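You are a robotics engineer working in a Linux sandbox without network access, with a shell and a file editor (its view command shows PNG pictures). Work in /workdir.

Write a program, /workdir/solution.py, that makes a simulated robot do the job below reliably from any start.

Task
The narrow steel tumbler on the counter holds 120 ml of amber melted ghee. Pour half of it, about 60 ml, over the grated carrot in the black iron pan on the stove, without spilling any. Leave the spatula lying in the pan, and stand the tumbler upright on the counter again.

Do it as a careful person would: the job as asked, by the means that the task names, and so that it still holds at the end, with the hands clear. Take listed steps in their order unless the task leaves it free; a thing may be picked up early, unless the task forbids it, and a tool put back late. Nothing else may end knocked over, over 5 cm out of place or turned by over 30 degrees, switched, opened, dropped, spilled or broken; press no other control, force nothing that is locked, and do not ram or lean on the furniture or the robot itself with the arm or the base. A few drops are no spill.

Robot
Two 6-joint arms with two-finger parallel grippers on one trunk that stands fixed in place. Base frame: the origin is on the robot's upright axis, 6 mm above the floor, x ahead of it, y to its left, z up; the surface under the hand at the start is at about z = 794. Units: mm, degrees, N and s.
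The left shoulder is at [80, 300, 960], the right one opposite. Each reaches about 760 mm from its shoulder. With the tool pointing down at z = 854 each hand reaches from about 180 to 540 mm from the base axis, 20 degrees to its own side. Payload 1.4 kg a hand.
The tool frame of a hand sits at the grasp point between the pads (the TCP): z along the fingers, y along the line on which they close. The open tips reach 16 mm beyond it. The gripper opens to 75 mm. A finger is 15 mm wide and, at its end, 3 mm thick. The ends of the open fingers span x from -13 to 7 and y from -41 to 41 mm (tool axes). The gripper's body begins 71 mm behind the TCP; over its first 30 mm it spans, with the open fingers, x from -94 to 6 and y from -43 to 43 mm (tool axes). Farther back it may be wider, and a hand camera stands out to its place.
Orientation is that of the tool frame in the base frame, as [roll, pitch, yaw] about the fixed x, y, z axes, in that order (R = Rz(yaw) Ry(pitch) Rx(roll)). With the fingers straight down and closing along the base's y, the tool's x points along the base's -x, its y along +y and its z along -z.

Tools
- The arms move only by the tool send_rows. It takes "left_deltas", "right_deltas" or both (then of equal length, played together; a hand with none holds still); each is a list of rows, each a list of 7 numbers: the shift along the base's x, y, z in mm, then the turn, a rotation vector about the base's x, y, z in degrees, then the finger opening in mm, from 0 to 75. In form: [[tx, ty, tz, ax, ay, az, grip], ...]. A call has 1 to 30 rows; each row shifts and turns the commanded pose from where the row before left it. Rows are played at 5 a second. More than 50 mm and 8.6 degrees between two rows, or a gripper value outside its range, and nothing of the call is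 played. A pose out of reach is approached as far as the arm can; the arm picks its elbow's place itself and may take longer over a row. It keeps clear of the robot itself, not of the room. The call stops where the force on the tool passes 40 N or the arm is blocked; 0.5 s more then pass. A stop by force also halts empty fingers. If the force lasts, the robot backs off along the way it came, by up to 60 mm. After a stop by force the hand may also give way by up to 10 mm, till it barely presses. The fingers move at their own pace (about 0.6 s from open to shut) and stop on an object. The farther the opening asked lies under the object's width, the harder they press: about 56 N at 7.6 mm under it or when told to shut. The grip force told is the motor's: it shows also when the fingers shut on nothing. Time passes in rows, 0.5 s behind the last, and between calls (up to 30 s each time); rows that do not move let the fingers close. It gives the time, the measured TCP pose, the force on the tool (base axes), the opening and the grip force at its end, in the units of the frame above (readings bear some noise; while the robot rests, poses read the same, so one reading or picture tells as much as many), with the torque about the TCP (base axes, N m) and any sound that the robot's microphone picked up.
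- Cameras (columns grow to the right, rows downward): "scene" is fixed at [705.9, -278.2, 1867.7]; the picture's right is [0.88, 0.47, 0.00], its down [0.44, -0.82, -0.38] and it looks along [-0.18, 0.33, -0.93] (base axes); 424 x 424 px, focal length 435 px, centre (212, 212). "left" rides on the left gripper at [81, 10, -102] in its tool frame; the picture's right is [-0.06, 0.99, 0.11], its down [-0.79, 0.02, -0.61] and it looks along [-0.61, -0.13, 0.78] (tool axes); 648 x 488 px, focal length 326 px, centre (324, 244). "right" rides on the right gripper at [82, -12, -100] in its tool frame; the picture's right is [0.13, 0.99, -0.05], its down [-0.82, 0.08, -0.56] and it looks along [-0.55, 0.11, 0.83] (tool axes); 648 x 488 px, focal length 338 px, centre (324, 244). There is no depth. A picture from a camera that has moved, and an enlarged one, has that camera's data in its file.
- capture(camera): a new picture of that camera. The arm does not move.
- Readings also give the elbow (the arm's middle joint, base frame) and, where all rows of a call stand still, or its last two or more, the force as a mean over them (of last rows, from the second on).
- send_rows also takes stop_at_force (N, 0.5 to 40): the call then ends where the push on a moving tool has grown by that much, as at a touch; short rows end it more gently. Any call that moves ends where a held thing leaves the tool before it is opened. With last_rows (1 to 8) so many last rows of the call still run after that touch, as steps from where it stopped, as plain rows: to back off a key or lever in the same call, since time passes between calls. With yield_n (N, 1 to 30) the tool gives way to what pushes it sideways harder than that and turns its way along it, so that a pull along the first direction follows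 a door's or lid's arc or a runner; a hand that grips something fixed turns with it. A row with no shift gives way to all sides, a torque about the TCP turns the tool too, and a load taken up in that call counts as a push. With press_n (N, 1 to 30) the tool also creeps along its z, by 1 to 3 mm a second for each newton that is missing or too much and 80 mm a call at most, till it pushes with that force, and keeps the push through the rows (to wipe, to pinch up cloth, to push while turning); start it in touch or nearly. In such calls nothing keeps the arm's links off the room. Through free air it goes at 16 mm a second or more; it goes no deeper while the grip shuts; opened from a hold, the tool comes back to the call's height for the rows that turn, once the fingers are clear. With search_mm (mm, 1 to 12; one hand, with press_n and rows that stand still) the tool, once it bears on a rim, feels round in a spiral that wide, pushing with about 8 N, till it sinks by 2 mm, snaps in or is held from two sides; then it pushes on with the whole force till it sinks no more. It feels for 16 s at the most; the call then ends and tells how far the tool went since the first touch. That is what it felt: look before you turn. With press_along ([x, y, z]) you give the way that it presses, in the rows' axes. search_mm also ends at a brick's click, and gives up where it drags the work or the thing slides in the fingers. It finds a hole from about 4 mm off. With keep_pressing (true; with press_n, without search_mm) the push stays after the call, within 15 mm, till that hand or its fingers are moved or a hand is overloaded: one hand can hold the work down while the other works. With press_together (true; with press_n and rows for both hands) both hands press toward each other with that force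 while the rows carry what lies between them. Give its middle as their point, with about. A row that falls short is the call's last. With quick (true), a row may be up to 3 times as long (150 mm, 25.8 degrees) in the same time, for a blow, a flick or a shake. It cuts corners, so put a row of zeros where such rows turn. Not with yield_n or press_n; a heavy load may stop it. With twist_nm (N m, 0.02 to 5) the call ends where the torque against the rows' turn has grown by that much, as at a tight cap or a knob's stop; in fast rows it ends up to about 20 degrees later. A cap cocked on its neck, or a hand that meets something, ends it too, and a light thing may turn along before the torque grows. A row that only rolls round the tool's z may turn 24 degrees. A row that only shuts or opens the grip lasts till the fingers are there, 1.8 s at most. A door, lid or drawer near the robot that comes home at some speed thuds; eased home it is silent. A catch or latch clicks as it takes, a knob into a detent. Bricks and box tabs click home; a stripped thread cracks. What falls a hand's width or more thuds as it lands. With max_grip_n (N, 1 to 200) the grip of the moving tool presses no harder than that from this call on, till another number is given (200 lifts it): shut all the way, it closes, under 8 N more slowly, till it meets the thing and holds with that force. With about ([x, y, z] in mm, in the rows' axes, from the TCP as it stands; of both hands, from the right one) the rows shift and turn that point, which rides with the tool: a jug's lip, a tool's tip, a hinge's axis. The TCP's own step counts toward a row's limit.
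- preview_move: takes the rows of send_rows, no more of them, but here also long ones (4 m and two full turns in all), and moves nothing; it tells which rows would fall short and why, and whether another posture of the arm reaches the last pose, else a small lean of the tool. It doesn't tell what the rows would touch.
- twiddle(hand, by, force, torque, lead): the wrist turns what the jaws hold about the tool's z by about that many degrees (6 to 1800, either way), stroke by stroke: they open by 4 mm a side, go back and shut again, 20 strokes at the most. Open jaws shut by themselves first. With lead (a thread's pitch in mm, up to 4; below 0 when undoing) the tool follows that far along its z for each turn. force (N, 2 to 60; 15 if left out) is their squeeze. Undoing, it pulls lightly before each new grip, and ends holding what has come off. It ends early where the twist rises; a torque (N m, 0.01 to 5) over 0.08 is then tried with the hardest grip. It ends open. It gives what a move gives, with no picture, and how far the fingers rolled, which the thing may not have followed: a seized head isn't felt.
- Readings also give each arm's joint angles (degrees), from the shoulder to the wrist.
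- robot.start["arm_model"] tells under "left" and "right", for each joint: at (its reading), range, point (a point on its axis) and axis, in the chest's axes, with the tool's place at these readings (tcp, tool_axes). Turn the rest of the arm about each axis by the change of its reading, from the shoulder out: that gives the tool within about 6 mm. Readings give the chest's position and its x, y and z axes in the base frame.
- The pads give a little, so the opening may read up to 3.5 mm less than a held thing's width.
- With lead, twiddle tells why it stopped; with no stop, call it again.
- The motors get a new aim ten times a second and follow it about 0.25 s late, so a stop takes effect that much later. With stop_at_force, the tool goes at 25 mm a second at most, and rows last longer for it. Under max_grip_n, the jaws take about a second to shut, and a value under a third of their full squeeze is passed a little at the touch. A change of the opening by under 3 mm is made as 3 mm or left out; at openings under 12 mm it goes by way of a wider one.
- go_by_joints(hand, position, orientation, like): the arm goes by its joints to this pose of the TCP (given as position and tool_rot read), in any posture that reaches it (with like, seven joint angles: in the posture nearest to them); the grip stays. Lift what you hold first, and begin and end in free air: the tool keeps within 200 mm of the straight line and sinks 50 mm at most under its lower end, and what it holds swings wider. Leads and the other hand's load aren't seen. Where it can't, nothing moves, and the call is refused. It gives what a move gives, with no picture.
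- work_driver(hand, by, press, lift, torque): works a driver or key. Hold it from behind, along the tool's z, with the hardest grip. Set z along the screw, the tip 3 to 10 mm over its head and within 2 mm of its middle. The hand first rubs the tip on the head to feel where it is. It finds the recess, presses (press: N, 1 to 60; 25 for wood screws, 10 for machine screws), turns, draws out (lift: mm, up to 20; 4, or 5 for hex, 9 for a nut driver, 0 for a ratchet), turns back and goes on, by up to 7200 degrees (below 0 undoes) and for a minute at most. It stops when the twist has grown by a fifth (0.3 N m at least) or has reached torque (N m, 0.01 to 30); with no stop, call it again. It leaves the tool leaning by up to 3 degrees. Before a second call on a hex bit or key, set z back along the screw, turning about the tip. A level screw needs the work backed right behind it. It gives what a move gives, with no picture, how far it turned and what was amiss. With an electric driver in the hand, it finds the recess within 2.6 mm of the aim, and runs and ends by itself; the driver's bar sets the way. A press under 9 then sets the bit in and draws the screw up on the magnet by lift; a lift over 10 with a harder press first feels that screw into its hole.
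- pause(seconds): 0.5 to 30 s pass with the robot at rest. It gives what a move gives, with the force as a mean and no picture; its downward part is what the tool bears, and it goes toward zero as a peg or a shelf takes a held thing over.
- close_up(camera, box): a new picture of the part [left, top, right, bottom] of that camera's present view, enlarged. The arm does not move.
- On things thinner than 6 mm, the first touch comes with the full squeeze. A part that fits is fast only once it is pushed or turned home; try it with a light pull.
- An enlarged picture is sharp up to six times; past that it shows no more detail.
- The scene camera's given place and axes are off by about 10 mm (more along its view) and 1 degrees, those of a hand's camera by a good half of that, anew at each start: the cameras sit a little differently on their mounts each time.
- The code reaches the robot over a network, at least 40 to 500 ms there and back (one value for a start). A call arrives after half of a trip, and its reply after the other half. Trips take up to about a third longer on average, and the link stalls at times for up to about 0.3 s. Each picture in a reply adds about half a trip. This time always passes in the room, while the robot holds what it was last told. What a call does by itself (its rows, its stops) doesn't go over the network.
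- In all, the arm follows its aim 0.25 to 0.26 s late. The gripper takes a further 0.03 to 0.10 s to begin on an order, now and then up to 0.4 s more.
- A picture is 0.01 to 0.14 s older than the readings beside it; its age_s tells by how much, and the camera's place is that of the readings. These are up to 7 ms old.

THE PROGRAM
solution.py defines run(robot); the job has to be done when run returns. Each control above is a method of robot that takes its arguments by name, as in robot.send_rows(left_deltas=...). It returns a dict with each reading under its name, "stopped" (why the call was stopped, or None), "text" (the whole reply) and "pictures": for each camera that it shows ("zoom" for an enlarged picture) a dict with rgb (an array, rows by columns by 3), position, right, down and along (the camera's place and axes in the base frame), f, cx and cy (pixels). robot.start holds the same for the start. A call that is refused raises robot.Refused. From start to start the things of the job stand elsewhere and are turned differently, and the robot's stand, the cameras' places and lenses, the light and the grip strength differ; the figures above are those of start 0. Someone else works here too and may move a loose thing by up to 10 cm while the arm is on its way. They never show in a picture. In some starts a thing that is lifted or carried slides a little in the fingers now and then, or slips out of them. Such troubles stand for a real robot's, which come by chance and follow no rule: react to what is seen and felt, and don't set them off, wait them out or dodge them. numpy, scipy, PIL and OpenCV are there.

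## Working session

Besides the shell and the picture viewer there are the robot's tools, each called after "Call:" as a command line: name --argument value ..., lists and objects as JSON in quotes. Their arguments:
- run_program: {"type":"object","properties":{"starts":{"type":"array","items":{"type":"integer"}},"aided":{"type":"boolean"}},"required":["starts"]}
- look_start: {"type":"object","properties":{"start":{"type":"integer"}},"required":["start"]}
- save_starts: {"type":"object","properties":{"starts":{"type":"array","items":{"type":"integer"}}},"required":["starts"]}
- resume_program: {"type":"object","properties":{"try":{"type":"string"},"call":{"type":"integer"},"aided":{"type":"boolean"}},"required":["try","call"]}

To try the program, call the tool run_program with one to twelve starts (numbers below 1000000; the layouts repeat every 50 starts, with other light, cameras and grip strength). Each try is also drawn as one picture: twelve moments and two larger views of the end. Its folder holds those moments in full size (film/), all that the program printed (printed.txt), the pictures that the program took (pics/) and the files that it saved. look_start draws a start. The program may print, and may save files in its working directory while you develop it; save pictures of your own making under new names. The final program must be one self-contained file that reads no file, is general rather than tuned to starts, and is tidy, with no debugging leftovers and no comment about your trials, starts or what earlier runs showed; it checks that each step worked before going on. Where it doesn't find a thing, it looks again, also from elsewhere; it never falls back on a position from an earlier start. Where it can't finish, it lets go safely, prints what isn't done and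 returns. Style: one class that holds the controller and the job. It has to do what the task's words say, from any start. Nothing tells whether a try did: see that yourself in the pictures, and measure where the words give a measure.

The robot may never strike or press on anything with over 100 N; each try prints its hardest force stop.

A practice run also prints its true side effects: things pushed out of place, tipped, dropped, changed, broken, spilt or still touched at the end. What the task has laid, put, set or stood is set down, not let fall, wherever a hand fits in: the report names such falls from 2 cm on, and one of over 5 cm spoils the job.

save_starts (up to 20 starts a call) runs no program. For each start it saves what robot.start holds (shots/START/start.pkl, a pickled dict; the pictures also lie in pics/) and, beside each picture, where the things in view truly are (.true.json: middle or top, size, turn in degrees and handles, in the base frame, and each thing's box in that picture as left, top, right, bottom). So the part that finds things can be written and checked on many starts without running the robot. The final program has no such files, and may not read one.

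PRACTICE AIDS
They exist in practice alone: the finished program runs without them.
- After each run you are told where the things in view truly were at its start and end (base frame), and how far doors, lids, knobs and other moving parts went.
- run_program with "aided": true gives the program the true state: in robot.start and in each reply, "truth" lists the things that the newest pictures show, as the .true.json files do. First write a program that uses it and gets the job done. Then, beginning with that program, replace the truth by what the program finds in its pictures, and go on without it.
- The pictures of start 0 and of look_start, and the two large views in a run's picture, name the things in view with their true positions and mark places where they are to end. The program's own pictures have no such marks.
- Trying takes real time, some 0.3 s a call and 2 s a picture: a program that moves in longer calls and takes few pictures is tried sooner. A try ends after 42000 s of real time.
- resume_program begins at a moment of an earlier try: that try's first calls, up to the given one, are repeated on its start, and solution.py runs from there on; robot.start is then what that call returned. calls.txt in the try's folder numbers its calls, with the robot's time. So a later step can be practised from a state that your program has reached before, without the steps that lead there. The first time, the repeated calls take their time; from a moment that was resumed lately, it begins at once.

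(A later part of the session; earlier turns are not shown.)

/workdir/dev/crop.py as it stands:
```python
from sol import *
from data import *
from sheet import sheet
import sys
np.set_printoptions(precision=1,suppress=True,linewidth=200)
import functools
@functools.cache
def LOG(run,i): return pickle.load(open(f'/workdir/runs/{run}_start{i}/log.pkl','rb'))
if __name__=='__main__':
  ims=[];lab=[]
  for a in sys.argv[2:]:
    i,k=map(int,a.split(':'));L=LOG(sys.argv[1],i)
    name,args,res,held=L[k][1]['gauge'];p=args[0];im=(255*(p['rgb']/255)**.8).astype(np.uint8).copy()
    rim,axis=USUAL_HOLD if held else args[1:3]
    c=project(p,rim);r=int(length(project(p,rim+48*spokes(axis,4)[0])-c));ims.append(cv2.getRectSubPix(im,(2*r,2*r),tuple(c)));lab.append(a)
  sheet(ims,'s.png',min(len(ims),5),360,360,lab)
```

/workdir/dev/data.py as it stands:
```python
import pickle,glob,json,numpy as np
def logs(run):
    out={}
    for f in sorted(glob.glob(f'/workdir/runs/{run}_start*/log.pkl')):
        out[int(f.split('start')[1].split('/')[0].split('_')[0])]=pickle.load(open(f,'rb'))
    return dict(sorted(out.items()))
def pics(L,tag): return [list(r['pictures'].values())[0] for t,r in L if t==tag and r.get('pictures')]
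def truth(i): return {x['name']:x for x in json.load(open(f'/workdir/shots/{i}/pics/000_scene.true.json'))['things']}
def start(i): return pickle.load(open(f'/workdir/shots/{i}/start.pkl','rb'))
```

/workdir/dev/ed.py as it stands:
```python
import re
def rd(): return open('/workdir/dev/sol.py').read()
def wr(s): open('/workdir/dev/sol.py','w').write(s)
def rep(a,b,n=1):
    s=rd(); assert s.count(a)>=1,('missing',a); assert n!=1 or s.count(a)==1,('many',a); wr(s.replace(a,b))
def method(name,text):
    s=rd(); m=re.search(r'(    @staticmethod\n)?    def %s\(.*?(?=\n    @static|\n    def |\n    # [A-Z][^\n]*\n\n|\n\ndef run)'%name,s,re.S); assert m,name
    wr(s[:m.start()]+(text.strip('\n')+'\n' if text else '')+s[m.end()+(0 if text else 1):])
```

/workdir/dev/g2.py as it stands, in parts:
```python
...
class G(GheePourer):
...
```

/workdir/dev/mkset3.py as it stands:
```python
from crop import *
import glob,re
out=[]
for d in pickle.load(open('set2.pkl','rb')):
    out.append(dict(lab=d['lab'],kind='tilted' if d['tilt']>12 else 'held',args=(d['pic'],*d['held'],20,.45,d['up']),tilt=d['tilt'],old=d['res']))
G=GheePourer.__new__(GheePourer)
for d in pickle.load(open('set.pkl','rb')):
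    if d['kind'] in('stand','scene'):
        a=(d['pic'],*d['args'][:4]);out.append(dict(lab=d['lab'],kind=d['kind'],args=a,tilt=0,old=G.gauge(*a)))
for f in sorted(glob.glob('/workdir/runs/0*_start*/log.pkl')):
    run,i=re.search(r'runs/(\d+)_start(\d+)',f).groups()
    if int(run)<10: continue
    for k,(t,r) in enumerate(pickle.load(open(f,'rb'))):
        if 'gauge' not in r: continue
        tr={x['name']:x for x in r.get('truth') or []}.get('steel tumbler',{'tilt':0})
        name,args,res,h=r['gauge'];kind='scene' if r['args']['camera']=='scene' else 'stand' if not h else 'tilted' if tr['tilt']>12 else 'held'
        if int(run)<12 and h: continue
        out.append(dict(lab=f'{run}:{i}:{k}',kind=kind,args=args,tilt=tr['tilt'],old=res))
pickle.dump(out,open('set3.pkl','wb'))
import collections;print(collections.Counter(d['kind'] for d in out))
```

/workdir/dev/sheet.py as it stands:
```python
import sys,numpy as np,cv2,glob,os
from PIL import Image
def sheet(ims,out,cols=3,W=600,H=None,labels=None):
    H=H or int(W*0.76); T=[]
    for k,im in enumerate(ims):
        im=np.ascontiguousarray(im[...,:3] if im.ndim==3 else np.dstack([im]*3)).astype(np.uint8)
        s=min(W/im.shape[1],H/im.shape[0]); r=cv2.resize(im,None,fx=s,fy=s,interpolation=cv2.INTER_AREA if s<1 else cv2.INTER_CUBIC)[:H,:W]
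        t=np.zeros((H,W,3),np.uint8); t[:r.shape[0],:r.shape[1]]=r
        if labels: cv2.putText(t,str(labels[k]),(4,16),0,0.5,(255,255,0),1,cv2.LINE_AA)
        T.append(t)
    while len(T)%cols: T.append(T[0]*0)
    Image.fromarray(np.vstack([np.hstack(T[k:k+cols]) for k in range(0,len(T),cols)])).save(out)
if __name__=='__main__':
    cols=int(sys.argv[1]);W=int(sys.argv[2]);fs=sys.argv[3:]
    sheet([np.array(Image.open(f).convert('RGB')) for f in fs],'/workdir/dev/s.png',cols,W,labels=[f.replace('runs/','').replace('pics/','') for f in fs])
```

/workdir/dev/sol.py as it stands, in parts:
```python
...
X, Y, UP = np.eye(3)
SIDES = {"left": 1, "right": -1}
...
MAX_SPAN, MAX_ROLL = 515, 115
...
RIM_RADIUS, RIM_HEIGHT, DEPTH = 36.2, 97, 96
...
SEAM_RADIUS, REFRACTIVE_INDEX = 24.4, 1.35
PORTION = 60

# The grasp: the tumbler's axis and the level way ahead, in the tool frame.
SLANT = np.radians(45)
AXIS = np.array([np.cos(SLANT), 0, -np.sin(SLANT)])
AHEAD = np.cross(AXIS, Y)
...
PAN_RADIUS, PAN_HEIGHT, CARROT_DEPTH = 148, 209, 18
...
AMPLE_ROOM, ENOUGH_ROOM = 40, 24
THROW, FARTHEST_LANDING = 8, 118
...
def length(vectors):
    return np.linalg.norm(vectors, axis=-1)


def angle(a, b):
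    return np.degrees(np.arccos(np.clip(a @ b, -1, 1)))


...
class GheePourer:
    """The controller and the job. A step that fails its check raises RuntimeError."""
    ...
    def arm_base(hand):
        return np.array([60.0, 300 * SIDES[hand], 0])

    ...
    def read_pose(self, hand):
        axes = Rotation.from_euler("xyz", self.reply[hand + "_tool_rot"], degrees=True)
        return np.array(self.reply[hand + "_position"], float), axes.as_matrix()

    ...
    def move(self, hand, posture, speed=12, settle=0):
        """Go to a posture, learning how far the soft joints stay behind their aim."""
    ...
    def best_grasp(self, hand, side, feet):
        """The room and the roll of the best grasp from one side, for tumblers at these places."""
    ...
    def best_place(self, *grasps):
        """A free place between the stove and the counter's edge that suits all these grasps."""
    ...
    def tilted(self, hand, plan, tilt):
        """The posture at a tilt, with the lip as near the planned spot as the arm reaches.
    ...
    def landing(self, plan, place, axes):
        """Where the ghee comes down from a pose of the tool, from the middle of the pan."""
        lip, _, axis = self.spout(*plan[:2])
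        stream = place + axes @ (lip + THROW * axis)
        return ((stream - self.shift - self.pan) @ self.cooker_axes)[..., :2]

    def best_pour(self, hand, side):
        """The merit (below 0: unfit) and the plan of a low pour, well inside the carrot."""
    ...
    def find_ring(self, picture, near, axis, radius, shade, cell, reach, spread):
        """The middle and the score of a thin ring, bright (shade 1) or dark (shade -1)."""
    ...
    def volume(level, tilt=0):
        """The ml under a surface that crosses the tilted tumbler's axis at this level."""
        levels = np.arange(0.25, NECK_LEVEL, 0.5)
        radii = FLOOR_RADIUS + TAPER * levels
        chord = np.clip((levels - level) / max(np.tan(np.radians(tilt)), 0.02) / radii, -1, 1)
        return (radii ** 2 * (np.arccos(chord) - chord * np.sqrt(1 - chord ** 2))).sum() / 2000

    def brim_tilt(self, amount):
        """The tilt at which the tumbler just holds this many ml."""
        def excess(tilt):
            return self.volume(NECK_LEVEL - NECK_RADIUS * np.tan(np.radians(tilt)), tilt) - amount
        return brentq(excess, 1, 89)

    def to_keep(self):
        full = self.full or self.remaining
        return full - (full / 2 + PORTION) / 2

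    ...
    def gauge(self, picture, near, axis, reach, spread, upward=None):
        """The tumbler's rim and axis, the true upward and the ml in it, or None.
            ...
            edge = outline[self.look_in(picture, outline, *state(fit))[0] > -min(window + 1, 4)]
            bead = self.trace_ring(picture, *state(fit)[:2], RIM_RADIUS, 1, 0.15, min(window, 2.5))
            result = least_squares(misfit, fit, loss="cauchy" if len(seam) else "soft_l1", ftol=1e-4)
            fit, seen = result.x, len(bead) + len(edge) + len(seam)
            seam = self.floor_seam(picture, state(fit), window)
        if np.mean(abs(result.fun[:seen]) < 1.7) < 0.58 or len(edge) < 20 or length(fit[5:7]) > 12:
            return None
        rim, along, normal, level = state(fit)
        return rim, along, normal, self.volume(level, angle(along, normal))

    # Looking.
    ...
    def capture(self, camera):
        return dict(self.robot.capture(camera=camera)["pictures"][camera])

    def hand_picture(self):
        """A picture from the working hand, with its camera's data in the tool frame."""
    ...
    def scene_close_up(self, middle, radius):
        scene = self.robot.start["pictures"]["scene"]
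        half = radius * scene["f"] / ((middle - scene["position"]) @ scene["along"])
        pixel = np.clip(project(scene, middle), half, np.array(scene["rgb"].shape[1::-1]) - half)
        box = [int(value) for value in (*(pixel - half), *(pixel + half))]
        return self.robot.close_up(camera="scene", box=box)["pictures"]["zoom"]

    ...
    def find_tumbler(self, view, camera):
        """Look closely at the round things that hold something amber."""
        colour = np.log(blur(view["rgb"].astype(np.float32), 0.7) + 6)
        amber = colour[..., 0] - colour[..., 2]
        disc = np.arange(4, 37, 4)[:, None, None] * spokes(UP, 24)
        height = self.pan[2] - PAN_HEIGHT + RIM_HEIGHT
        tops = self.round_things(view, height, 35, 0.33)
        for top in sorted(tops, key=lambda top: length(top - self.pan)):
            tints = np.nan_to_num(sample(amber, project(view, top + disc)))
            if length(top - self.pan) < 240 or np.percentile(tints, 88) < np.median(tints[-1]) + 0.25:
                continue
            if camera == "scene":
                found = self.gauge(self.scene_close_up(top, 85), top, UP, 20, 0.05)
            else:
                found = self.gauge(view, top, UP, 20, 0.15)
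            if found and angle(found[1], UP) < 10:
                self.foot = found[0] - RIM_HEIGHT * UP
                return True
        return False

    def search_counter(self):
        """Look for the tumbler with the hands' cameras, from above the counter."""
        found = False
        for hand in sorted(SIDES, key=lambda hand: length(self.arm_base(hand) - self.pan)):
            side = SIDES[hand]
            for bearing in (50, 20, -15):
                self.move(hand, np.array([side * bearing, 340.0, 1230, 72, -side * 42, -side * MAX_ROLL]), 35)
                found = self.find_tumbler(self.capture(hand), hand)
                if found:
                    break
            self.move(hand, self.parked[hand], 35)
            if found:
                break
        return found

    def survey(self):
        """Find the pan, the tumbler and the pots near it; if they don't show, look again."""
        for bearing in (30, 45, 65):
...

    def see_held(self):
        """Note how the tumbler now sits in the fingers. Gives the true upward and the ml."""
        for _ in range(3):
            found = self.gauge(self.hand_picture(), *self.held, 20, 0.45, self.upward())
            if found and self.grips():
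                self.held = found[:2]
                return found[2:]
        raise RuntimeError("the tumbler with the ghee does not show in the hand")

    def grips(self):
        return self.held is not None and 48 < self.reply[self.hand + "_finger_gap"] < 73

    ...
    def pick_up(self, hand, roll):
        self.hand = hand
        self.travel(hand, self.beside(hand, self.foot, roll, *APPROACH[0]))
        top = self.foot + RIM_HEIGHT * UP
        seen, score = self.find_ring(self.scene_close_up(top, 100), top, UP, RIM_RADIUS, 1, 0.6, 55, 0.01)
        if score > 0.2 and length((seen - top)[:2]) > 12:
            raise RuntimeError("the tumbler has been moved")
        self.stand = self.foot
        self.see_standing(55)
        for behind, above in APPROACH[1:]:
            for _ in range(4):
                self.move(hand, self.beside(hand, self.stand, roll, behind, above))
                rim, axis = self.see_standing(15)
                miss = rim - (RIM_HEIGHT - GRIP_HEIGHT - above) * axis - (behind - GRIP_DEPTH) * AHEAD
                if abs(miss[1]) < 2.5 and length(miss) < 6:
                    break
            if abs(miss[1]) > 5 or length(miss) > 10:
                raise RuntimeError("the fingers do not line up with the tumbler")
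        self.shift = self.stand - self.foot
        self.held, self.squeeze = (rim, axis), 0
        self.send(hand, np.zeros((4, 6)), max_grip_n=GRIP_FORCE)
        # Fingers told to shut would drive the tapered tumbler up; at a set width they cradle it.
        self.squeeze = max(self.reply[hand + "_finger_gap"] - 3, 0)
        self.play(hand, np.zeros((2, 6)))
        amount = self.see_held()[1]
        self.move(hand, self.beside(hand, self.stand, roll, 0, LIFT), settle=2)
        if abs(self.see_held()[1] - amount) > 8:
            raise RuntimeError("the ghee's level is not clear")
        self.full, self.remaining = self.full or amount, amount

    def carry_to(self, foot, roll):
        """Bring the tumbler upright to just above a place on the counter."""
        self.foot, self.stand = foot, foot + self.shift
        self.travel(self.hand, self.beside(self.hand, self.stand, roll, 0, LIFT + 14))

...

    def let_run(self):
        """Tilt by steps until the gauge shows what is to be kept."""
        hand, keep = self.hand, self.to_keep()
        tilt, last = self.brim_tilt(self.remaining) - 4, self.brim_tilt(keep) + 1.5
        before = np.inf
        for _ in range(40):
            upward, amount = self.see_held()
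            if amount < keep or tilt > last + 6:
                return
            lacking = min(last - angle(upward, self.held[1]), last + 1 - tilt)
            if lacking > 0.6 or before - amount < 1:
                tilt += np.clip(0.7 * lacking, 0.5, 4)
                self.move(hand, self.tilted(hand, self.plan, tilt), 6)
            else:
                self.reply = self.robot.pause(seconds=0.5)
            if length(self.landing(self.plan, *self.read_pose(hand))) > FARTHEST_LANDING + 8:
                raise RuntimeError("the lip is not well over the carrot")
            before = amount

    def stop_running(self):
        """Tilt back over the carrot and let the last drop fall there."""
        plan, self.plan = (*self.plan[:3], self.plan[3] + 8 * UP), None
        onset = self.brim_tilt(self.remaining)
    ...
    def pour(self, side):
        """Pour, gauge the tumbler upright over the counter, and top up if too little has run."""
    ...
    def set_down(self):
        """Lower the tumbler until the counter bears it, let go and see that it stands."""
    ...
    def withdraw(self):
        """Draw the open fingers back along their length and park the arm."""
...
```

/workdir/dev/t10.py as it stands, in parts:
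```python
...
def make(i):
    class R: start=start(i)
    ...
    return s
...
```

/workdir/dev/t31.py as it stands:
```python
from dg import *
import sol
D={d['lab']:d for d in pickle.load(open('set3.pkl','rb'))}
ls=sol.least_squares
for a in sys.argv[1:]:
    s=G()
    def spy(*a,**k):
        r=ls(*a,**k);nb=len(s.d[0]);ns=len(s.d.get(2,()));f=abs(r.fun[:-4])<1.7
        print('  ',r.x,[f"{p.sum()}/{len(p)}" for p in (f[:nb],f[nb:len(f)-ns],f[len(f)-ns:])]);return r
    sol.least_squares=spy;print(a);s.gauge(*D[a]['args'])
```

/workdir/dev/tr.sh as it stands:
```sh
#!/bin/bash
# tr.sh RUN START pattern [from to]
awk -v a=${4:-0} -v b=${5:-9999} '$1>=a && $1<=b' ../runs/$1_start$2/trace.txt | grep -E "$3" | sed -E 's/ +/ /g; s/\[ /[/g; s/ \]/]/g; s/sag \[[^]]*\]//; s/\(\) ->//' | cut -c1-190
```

```bash
cd /workdir/dev; ./tr.sh 014 118 '.' 196 218 | cut -c1-200; python mkset3.py; python t31.py 014:118:200 014:118:206
```

```text
196 t286 gauge ([-6.6 0.7 33.2] u[0.9 0. 57.3] 118.86) tilt 1.0 true 1
196 t286 see_held (u[-0. -0.2 57.3] 118.86) stand [440.1 -132.2 799.8] shift [2.4 32. 4.2] lean [-0.5 -0.3 -0.5] gap 63.3
196 t286 pick_up(right -115) -> 
196 t286 best_place((right -1) (left 1)) -> ([437.7 -164.3 795.6] -115) 
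197 t289 move(right [42.5 335.7 976.5 71.7 -42.6 -114.8] 20) -> err [1. 3.5 3.1]  room 60
198 t290 move(right [44.2 348.5 982.3 71.6 -42.9 -114.9] 20) -> err [1.7 -2.6 4.6]  room 55
199 t291 move(right [43. 346.5 976.9 71.5 -43.2 -115.] 20) -> err [-0.6 3.1 2.]  room 57
199 t291 travel(right [43. 346.5 976.9 71.5 -43.2 -115.]) -> 
200 t291 gauge 
201 t291 gauge 
202 t291 gauge 
202 t291 see_held raised stand [440.1 -132.2 799.8] shift [2.4 32. 4.2] lean [-0.5 -0.3 -0.5] gap 65.1
202 t291 best_place((right -1.00)) -> ([437.7 -164.3 795.6] -115.00) 
203 t295 move(right [44.1 331.7 972.8 71.5 -43. -115.1] 20) -> err [-0. -3.9 -8.1]  room 71
204 t296 move(right [44.6 339.9 981.2 71.5 -43.2 -115.] 20) -> err [-1.3 -2.8 -1.5]  room 62
205 t297 move(right [43. 346.5 976.9 71.5 -43.2 -115.] 20) -> err [-1.2 3.5 8.3]  room 57
205 t297 travel(right [43. 346.5 976.9 71.5 -43.2 -115.]) -> 
206 t297 gauge ([-4.8 0.7 21.8] u[14.8 0.7 55.3] 117.87) tilt 15.2 true 15
206 t297 see_held (u[-0.1 -1.1 57.3] 117.87) stand [440.1 -132.2 799.8] shift [2.4 32. 4.2] lean [-0.5 -0.3 -0.5] gap 65.1
207 t301 move(right [45.3 350.3 937.2 68.2 -57.8 -115.3]) -> err [2.3 1.1 0.7]  room 55
208 t302 drive(right [45.4 353.7 933.4 66.7 -59.9 -115.8] 4) -> err [-2.3 -1.2 -7.]  room 58
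209 t303 drive(right [45.4 353.7 929.4 66.7 -59.9 -115.8] 4) -> err [-2. -0.8 -5.9]  room 59
210 t304 drive(right [45.4 353.8 925.4 66.7 -59.9 -115.8] 4) -> err [-2.2 -0. -6.]  room 60
211 t305 drive(right [45.4 353.8 921.4 66.7 -59.9 -115.8] 4) -> err [-2.6 -0.5 -6.5]  room 62
212 t307 drive(right [45.4 353.9 917.4 66.7 -59.9 -115.8] 4) -> err [-2. -0.1 -5.3]  room 63
213 t308 drive(right [45.4 354. 913.4 66.7 -59.9 -115.8] 4) -> err [-1.8 -0. -2.4]  room 63
214 t309 drive(right [45.4 354. 909.4 66.7 -59.9 -115.8] 4) -> err [-1.5 -0.8 1.3]  room 64
215 t310 drive(right [45.4 354.1 905.4 66.7 -59.9 -115.8] 4) -> err [-1.2 -1.2 5.1]  room 64
217 t312 gauge ([-4.9 0.5 26.1] u[16. -0.1 55.] 117.93) tilt 0.0 true 0
217 t312 see_standing(20) -> ([14.9 0.5 -21.9] u[16. -0.1 55.]) stand [441.4 -132.2 799.7] shift [2.4 32. 4.2] lean [-0.2 -1. -0.4] gap 74.9
217 t312 set_down 
218 t315 move(right [51.2 324.4 936. 66.7 -59.5 -115.8]) -> err [0.3 -0.1 -10.4]  room 38
Counter({'stand': 536, 'tilted': 443, 'held': 230, 'scene': 145})
014:118:200
   [-44.3   2.8  20.1  -1.5 -14.5  15.   -1.7  82. ] ['45/120', '113/289', '0/0']
   [-44.    2.7  20.6  -1.9 -13.    2.1  -0.   80.1] ['87/120', '156/297', '30/30']
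   [-44.    2.7  20.8  -1.4 -12.8   1.3  -0.4  80.7] ['84/116', '166/271', '24/24']
   [-44.1   2.7  20.8  -1.2 -12.8   1.3  -0.3  80.6] ['85/116', '175/271', '17/17']
014:118:206
   [  9.   -1.6 -15.3  15.5  -2.2   0.3   0.6  54.4] ['46/120', '230/232', '0/0']
   [ 11.5   0.2 -17.6  14.5  -4.3   0.    0.7  50.6] ['81/120', '277/345', '89/89']
   [ 11.9   0.7 -18.8  13.6  -4.6  -1.5   0.2  49.8] ['91/106', '268/345', '89/89']
   [ 12.    0.7 -18.8  13.6  -4.6  -1.5   0.2  49.8] ['92/104', '281/345', '87/87']
```

```bash
cd /workdir/dev; python - <<'E'
from data import *
for t in truth(19): print({k:t[k] for k in t if k!='box'}) if isinstance(t,dict) else print(t, truth(19)[t])
E
for s in 118 102; do ./tr.sh 014 $s 'gauge.*land|let_run' | cut -c1-140 | tail -16; done
```

```text
steel tumbler {'name': 'steel tumbler', 'centre': [376.0, -177.0, 854.0], 'size': [74.0, 72.0, 98.0], 'yaw': 104.0, 'tilt': 0, 'foot_top_z': [805.0, 903.0], 'box': [214, 283, 243, 312]}
kadai pan {'name': 'kadai pan', 'centre': [753.0, -25.0, 1001.0], 'size': [331.0, 303.0, 140.0], 'yaw': -95.0, 'tilt': 2, 'foot_top_z': [923.0, 1080.0], 'box': [176, 90, 306, 195]}
teaspoon {'name': 'teaspoon', 'centre': [518.0, -324.0, 812.0], 'size': [140.0, 29.0, 14.0], 'yaw': -69.0, 'tilt': 0, 'foot_top_z': [805.0, 819.0], 'handles': [[511.0, -306.0, 812.0]], 'box': [312, 277, 320, 286]}
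left burner knob {'name': 'left burner knob', 'centre': [595.0, 404.0, 860.0], 'handles': [[581.0, 405.0, 861.0]], 'moves': 'turns', 'axis': [-0.99, 0.09, 0.05], 'pivot': [606.0, 403.0, 859.0], 'now': 0.0, 'shut_open': [0.0, 180.0], 'box': [86, 135, 100, 148]}
steel sugar bowl {'name': 'steel sugar bowl', 'centre': [557.0, -477.0, 823.0], 'size': [86.0, 84.0, 36.0], 'yaw': -80.0, 'tilt': 0, 'foot_top_z': [805.0, 841.0], 'box': [336, 275, 369, 307]}
steel cashew bowl {'name': 'steel cashew bowl', 'centre': [500.0, -572.0, 823.0], 'size': [86.0, 84.0, 36.0], 'yaw': -95.0, 'tilt': 0, 'foot_top_z': [805.0, 841.0], 'box': [360, 309, 394, 343]}
right burner knob {'name': 'right burner knob', 'centre': [557.0, -21.0, 860.0], 'handles': [[543.0, -19.0, 861.0]], 'moves': 'turns', 'axis': [-0.99, 0.09, 0.05], 'pivot': [568.0, -22.0, 859.0], 'now': 0.0, 'shut_open': [0.0, 180.0], 'box': [202, 208, 217, 224]}
steel spatula {'name': 'steel spatula', 'centre': [591.0, -82.0, 1025.0], 'size': [298.0, 70.0, 3.0], 'yaw': 6.0, 'tilt': 9, 'foot_top_z': [999.0, 1051.0], 'box': [210, 149, 265, 253]}
ghee canister lid {'name': 'ghee canister lid', 'centre': [688.0, -480.0, 875.0], 'size': [87.0, 87.0, 23.0], 'yaw': -96.0, 'tilt': 0, 'foot_top_z': [863.0, 886.0], 'box': [359, 233, 392, 263]}
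steel milk pot {'name': 'steel milk pot', 'centre': [738.0, -335.0, 856.0], 'size': [166.0, 162.0, 103.0], 'yaw': -132.0, 'tilt': 0, 'foot_top_z': [805.0, 908.0], 'box': [306, 178, 369, 237]}
ghee canister {'name': 'ghee canister', 'centre': [688.0, -480.0, 843.0], 'size': [80.0, 80.0, 75.0], 'yaw': -96.0, 'tilt': 0, 'foot_top_z': [805.0, 880.0], 'box': [353, 239, 375, 265]}
steel raisin bowl {'name': 'steel raisin bowl', 'centre': [471.0, -665.0, 823.0], 'size': [86.0, 84.0, 36.0], 'yaw': -95.0, 'tilt': 0, 'foot_top_z': [805.0, 841.0], 'box': [388, 336, 424, 371]}
gas stove {'name': 'gas stove', 'centre': [757.0, 184.0, 853.0], 'size': [747.0, 342.0, 96.0], 'yaw': -95.0, 'tilt': 0, 'foot_top_z': [805.0, 901.0], 'box': [51, 31, 316, 243]}
cardamom canister lid {'name': 'cardamom canister lid', 'centre': [663.0, -592.0, 855.0], 'size': [63.0, 63.0, 23.0], 'yaw': -95.0, 'tilt': 0, 'foot_top_z': [843.0, 866.0], 'box': [395, 264, 420, 286]}
cardamom canister {'name': 'cardamom canister', 'centre': [663.0, -592.0, 833.0], 'size': [56.0, 56.0, 55.0], 'yaw': -95.0, 'tilt': 0, 'foot_top_z': [805.0, 860.0], 'box': [391, 267, 403, 286]}
drip ring {'name': 'drip ring', 'centre': [790.0, 386.0, 898.0], 'size': [159.0, 159.0, 14.0], 'yaw': -95.0, 'tilt': 0, 'foot_top_z': [891.0, 905.0], 'box': [99, 65, 152, 111]}
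295 t429 gauge ([-6.3 -0.4 35.2] u[0.5 -1.6 57.3] 122.88) tilt 32.9 true 36 land [-179.8 60.6]
298 t434 gauge ([-6.7 -0.4 34.9] u[0.4 -1.9 57.3] 123.51) tilt 39.9 true 43 land [-135.9 46.2]
300 t438 gauge ([-6.2 -1.1 35.6] u[0.4 -1.9 57.3] 122.88) tilt 46.7 true 50 land [-94.9 36.7]
302 t441 gauge ([-6.3 -0.1 35.] u[0.5 -1.7 57.3] 122.86) tilt 50.8 true 54 land [-81.9 32.9]
304 t444 gauge ([-6.4 -0.4 35.1] u[0.4 -1.7 57.3] 118.58) tilt 53.9 true 58 land [-74.4 30.5]
306 t447 gauge ([-7.4 -4.6 37.2] u[-0.1 -1.5 57.3] 100.96) tilt 59.5 true 61 land [-72.3 31.1]
308 t449 gauge ([-6.6 -0.8 35.] u[0.6 -1.7 57.3] 77.26) tilt 64.7 true 66 land [-65.8 27.9]
310 t451 gauge ([-7.3 -0.2 36.5] u[0.8 1. 57.3] 58.19) tilt 68.6 true 70 land [-65.2 26.9]
310 t451 let_run 
78 t119 gauge ([-6.5 -0.3 34.5] u[0.1 -0.6 57.3] 122.79) tilt 33.7 true 37 land [-188.7 36.9]
81 t124 gauge ([-6.6 -0.4 34.5] u[-0.1 -0.7 57.3] 123.57) tilt 40.6 true 44 land [-137.6 27.9]
83 t128 gauge ([-6.5 -0.3 34.7] u[-0.2 -0.6 57.3] 122.99) tilt 47.2 true 50 land [-97. 19.4]
85 t132 gauge ([-6.7 -0.2 34.6] u[-0.2 -0.6 57.3] 122.30) tilt 51.5 true 54 land [-81.9 16.9]
87 t135 gauge ([-6.8 -0.3 34.5] u[-0.2 -0.4 57.3] 116.28) tilt 54.7 true 58 land [-73.9 13.8]
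89 t138 gauge ([-6.3 -0.1 34.4] u[-0.4 -1. 57.3] 97.62) tilt 59.7 true 63 land [-72. 12.5]
91 t141 gauge ([-6.7 -0.8 34.9] u[-0.4 -1.2 57.3] 69.34) tilt 65.9 true 68 land [-73.4 12.2]
93 t143 gauge ([-6.4 0.3 34.5] u[-0.2 -1. 57.3] 59.41) tilt 66.9 true 69 land [-75. 13.4]
95 t146 gauge ([-6.7 -0.4 34.8] u[-0.2 -0.9 57.3] 53.87) tilt 67.0 true 69 land [-74.9 13.4]
95 t146 let_run 
```

```bash
cd /workdir/dev; cp sol.py sol_v4.py; cat > e40.py <<'E'
from ed import *
rep('''            if found and angle(found[1], UP) < 10:
                self.foot = found[0] - RIM_HEIGHT * UP
                return True
        return False
''','''            if found and angle(found[1], UP) < 10 and abs(found[0][2] - height) < 45 and 15 < found[3] < 200:
                self.foot = found[0] - RIM_HEIGHT * UP
                return True
        return False

    def foot_in_scene(self):
        """The tumbler's place by its rim in the scene camera, or as noted if no rim shows near it."""
        top = self.foot + RIM_HEIGHT * UP
        rim, score = self.find_ring(self.scene_close_up(top, 100), top, UP, RIM_RADIUS, 1, 0.6, 55, 0.01)
        return rim - RIM_HEIGHT * UP if score > 0.2 else self.foot
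''')
method('search_counter','''
    def search_counter(self):
        """Look for the tumbler with the hands' cameras, from above the counter."""
        for hand in sorted(SIDES, key=lambda hand: length(self.arm_base(hand) - self.pan)):
            side = SIDES[hand]
            for bearing in (50, 20, -15):
                self.move(hand, np.array([side * bearing, 340.0, 1230, 72, -side * 42, -side * MAX_ROLL]), 35)
                found = self.find_tumbler(self.capture(hand), hand)
                if found:
                    break
            self.move(hand, self.parked[hand], 35)
            if found:
                self.foot[2] = self.pan[2] - PAN_HEIGHT
                self.foot = self.foot_in_scene()
                return True
        return False
''')
rep('''        top = self.foot + RIM_HEIGHT * UP
        seen, score = self.find_ring(self.scene_close_up(top, 100), top, UP, RIM_RADIUS, 1, 0.6, 55, 0.01)
        if score > 0.2 and length((seen - top)[:2]) > 12:
''','''        if length((self.foot_in_scene() - self.foot)[:2]) > 12:
''')
method('see_held','''
    def see_held(self):
        """Note how the tumbler now sits in the fingers. Gives the true upward and the ml."""
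        for swivel in (0, -12, 12, 0):
            rim, axis = Rotation.from_rotvec(swivel * Y, degrees=True).apply(np.array(self.held))
            found = self.gauge(self.hand_picture(), rim, axis, 20, 0.45, self.upward())
            if found and found[0] @ AXIS > 0 and self.grips():
                self.held = found[:2]
                return found[2:]
        raise RuntimeError("the tumbler with the ghee does not show in the hand")
''')
method('let_run','''
    def let_run(self):
        """Tilt by steps until the gauge shows what is to be kept."""
        hand, keep = self.hand, self.to_keep()
        tilt, last = self.brim_tilt(self.remaining) - 4, self.brim_tilt(keep) + 1.5
        before = 0
        for _ in range(40):
            upward, amount = self.see_held()
            if amount < keep + 1 or tilt > last + 6:
                return
            flow = max(before - amount, 0)
            lacking = min(last - angle(upward, self.held[1]), last + 1 - tilt,
                          (amount - AFTERFLOW * flow - keep) / ML_PER_DEGREE)
            if lacking > 0.6 or flow < 1:
                tilt += np.clip(0.7 * lacking, 0.5, 4)
                self.move(hand, self.tilted(hand, self.plan, tilt), 6)
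            else:
                self.reply = self.robot.pause(seconds=0.5)
            if length(self.landing(self.plan, *self.read_pose(hand))) > FARTHEST_LANDING + 8:
                raise RuntimeError("the lip is not well over the carrot")
            before = amount
''')
rep('''PORTION = 60
''','''PORTION = 60
ML_PER_DEGREE, AFTERFLOW = 4, 0.3  # the latter: the share of a step's flow that is still to come
''')
method('work','''
    def choose(self):
        """The hand and side to take the tumbler with, the roll, and where to move it (None: pour)."""
        ways = list(itertools.product(SIDES, (-1, 1)))
        rooms, rolls = {}, {}
        for way in ways:
            rooms[way], rolls[way] = self.best_grasp(*way, self.foot)
        merits = {way: self.best_pour(*way)[0] - 15 * self.unfinished.count(way) for way in ways}
        pourers = [way for way in ways if merits[way] > max(0, max(merits.values()) - 20)]
        if not pourers:
            raise RuntimeError("no arm reaches over the carrot")
        pourer = max(pourers, key=lambda way: rooms[way] + 0.2 * merits[way])
        taker = max(ways, key=lambda way: rooms[way] * 0.7 ** self.unfinished.count(way))
        if rooms[taker] < 0:
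            raise RuntimeError("there is no room to take the tumbler")
        if rooms[pourer] < np.clip(rooms[taker] - 3, 0, ENOUGH_ROOM):
            places = [self.best_place(taker, way)[0] for way in pourers]
            there = [self.best_grasp(*way, place)[0] for way, place in zip(pourers, places)]
            if max(there) > max(rooms[pourer] + 5, 0):
                return taker, rolls[taker], places[np.argmax(there)]
            if rooms[pourer] < ENOUGH_ROOM / 2 and merits[taker] > 0 or rooms[pourer] < 0:
                pourer = taker
        return pourer, rolls[pourer], None

    def work(self):
        """One round: pour if an arm that reaches the pan can take the tumbler, else move it there."""
        (hand, side), roll, place = self.choose()
        self.unfinished.append((hand, side))
        self.pick_up(hand, roll)
        if place is None:
            self.pour(side)
        else:
            self.carry_to(place, self.best_grasp(hand, side, place)[1])
            self.see_held()
        self.set_down()
        self.withdraw()
        self.unfinished.pop()
''')
E
python e40.py; cat t10.py
```

```text
import sys,time
from data import *
from sol import *
np.set_printoptions(precision=0,suppress=True,linewidth=200)
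def make(i):
    class R: start=start(i)
    g=truth(i);z0=g['steel tumbler']['foot_top_z'][0];s=GheePourer(R);Ry=Rotation.from_euler('z',g['kadai pan']['yaw']+90,degrees=True).as_matrix()
    s.pan=np.array(g['kadai pan']['centre'])+Ry@[0,-13,0];s.pan[2]=z0+209;s.cooker_axes=Ry;s.foot=np.r_[g['steel tumbler']['centre'][:2],z0];s.remaining=120
    s.pots=[(np.r_[t['centre'][:2],z0+(105 if 'pot' in n else 82)],t['size'][0]/2+5) for n,t in g.items() if('pot' in n or 'bowl' in n or 'lid' in n) and length(t['centre']-s.foot)<400]
    return s
if __name__=='__main__':
  for i in range(40):
    s=make(i);t=time.time();o=[]
    for h in SIDES:
        for sd in(-1,1):
            r,roll=s.best_grasp(h,sd,s.foot);m,p=s.best_pour(h,sd)
            o.append(f"{h[0]}{roll} {max(r,-99):.0f}"+(f" P{m:.0f} {p[1]},{p[2]} {(p[3]-s.pan)@s.cooker_axes}" if m>-20 else ''))
    print(i,' | '.join(o))
  print(time.time()-t)
```

```bash
cd /workdir/dev; cat > e41.py <<'E'
from ed import *
rep('''        if rooms[pourer] < np.clip(rooms[taker] - 3, 0, ENOUGH_ROOM):
''','''        if rooms[pourer] < min(ENOUGH_ROOM, rooms[taker] - 3):
''')
rep('''            if rooms[pourer] < ENOUGH_ROOM / 2 and merits[taker] > 0 or rooms[pourer] < 0:
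                pourer = taker
        return pourer, rolls[pourer], None
''','''        way = pourer if rooms[pourer] >= 0 else taker
        return way, rolls[way], None
''')
E
python e41.py; cat > t40.py <<'E'
from t10 import *
from multiprocessing import Pool
def f(i):
    s=make(i);o=[]
    for k in range(4):
        way,roll,place=s.choose()
        o.append(f"{way[0][0]}{roll} room {s.best_grasp(*way,s.foot)[0]:.0f}"+(f" move {length(place-s.foot):.0f}" if place is not None else f" pour {s.best_pour(*way)[0]:.0f}"))
        if place is None: break
        s.foot=place+[3,3,0]
    return f"{i} "+' | '.join(o)
print('\n'.join(Pool(2).map(f,range(40))))
E
OMP_NUM_THREADS=1 python t40.py; python - <<'E'
from crop import *
import time
D={d['lab']:d for d in pickle.load(open('set3.pkl','rb'))};G=GheePourer.__new__(GheePourer)
for lab in ('014:118:200','014:118:201','014:118:202','014:118:206'):
  a=D[lab]['args']
  for sw in (0,-12,12):
    rim,axis=Rotation.from_rotvec(sw*Y,degrees=True).apply(np.array(a[1:3]));t=time.time()
    r=G.gauge(a[0],rim,axis,*a[3:]);print(lab,sw,r and (np.array([AHEAD,Y,AXIS])@r[0],round(angle(r[1],r[2]),1),round(r[3],1)),round(G.find_ring(a[0],rim,axis,RIM_RADIUS,1,.6,20,.45)[1],2),round(time.time()-t,2))
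E
```

```text
0 l115 room 26 pour 143
1 r-95 room 40 pour 109
2 r103 room 40 move 40 | l-115 room 40 pour 125
3 r95 room 40 move 120 | l-115 room 40 pour 143
4 r-63 room 23 move 291 | l115 room 40 pour 147
5 r87 room 40 pour 141
6 l115 room 37 pour 142
7 l115 room 40 pour 148
8 r115 room 40 move 80 | l-115 room 40 pour 143
9 l-115 room 38 pour 129
10 l-115 room 40 pour 134
11 l115 room 40 pour 123
12 l115 room 12 pour 149
13 l-115 room 40 pour 118
14 l-71 room 40 pour 135
15 l91 room 39 pour 148
16 l115 room 31 pour 142
17 r115 room 40 move 63 | l-115 room 40 pour 125
18 r111 room 40 move 117 | l-115 room 40 pour 119
19 r107 room 40 pour 115
20 r-79 room 40 move 263 | l115 room 40 pour 144
21 l-115 room 40 pour 114
22 l111 room 26 pour 145
23 l-115 room 40 pour 137
24 l-115 room 40 pour 125
25 r75 room 40 move 102 | l-115 room 40 pour 139
26 r115 room 40 move 40 | l-115 room 40 pour 146
27 l-115 room 35 pour 134
28 r75 room 40 move 140 | l-115 room 40 pour 121
29 r115 room 40 pour 130
30 l115 room 40 pour 138
31 l111 room 32 pour 124
32 l-115 room 40 pour 123
33 l-115 room 40 pour 137
34 l-115 room 40 pour 137
35 r67 room 40 pour 119
36 l-115 room 40 move 57 | r115 room 39 pour 120
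37 r115 room 40 move 45 | l-115 room 40 pour 120
38 r87 room 32 move 161 | l-115 room 40 pour 135
39 l-115 room 40 pour 127
014:118:200 0 None 0.4 0.94
014:118:200 -12 (array([-4.9,  0.6, 23.1]), np.float64(15.4), np.float64(116.7)) 0.46 0.89
014:118:200 12 None 0.38 0.91
014:118:201 0 None 0.4 0.87
014:118:201 -12 (array([-4.9,  0.6, 23.1]), np.float64(15.5), np.float64(116.9)) 0.46 0.89
014:118:201 12 None 0.36 0.91
014:118:202 0 None 0.4 0.89
014:118:202 -12 (array([-4.9,  0.6, 23.1]), np.float64(15.4), np.float64(117.1)) 0.46 0.88
014:118:202 12 (array([-18.5,   1.1, -50.1]), np.float64(8.4), np.float64(245.2)) 0.36 0.94
014:118:206 0 (array([-4.8,  0.7, 21.8]), np.float64(15.2), np.float64(117.9)) 0.38 0.93
014:118:206 -12 (array([-4.8,  0.7, 21.7]), np.float64(15.3), np.float64(118.0)) 0.47 0.89
014:118:206 12 (array([-10.1,  -2.4,  14.5]), np.float64(17.1), np.float64(210.5)) 0.37 0.91
```

```bash
cd /workdir/dev; cat > e42.py <<'E'
from ed import *
rep('''            if found and angle(found[1], UP) < 10 and abs(found[0][2] - height) < 45 and 15 < found[3] < 200:
''','''            if found and angle(found[1], UP) < 10 and abs(found[0][2] - height) < 45:
''')
rep('''        return rim, along, normal, self.volume(level, angle(along, normal))
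''','''        amount = self.volume(level, angle(along, normal))
        return (rim, along, normal, amount) if amount < MOST_GHEE else None
''')
rep('''PORTION = 60
''','''PORTION, MOST_GHEE = 60, 190
''')
E
python e42.py; awk 'length>110' sol.py; cat sol.py wrap.py > ../solution.py; python -c "import ast;ast.parse(open('../solution.py').read())"; cat sm.py ev.py
```

```text
# compact summary of the pours
import sys,re
for i in sys.argv[2:]:
    o=[];rooms=[]
    for l in open(f'/workdir/runs/{sys.argv[1]}_start{i}/trace.txt'):
        l=re.sub(r'\s+',' ',l).replace('[ ','[').replace(' ]',']');k=l.split()[0]
        n=lambda s:','.join('%.0f'%float(x) for x in s.split())
        m=re.search(r'gauge\(\) -> \(\[(.*?)\] u\[(.*?)\] (\S+)\) tilt (\S+) true (\S+)(?: land \[(.*?)\])?',l)
        if m: g=m
        elif 'gauge()' in l: o.append(f'{k}:NONE')
        if 'see_held' in l and 'raised' not in l:
            o.append(f"{float(g[3]):.0f}@{float(g[4]):.0f}/{g[5]}" if float(g[4])>15 else f"H{k}<{n(g[1])}|{n(g[2])[:-3]}>{float(g[3]):.0f}")
            if g[6]: land=n(g[6])
        if 'let_run' in l: o.append(f'land {land} <{n(g[1])}>')
        m=re.search(r'see_pan.*shift \[(.*?)\].*score (\d+)',l)
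        if m: o.append(f'P[{n(m[1])}]')
        m=re.search(r'best_pour\((\S+ \S+)\) -> \((\S+)',l)
        if m and o and o[-1][0]=='P': o.append(f'm{float(m[2]):.0f}')
        m=re.search(r'pick_up\((.*?)\)',l)
        if m: o.append(f'({m[1]} sh {sh})')
        m=re.search(r'see_held.*shift \[(.*?)\]',l)
        if m: sh=n(m[1])
        elif 'survey' in l: sh=''
        m=re.search(r'room (-?\d+)',l)
        if m: rooms.append((int(m[1]),int(k)))
        if 'raised' in l: o.append(k+':!'+l.split()[2].split('(')[0])
    print(i,':',' '.join(o),'rooms',sorted(rooms)[:3],'\n')
from crop import *
for i in sys.argv[2:]:
  L=LOG(sys.argv[1],int(i));out=[];gap={'left':75,'right':75};seen={}
  for k,(t,r) in enumerate(L):
    if any('deltas' in a or 'seconds' in a for a in r.get('args',())):
        for h in gap:
            g=r[h+'_finger_gap']
            if abs(g-gap[h])>.2: out.append(f"{k}{h[0]} {g}/{r[h+'_grip_force']:.0f}" if g<72 else '/')
            gap[h]=g
    for x in r.get('truth') or []:
        if x['name'] in('kadai pan','steel spatula'):
            c=np.array(x['centre']+[x['yaw']]);n=x['name'][6:9]
            if n in seen and abs(c-seen[n]).max()>1: out.append(f"[{k} {n} {c-seen[n]}]")
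            seen[n]=c
  print(i,':',' '.join(out))
```

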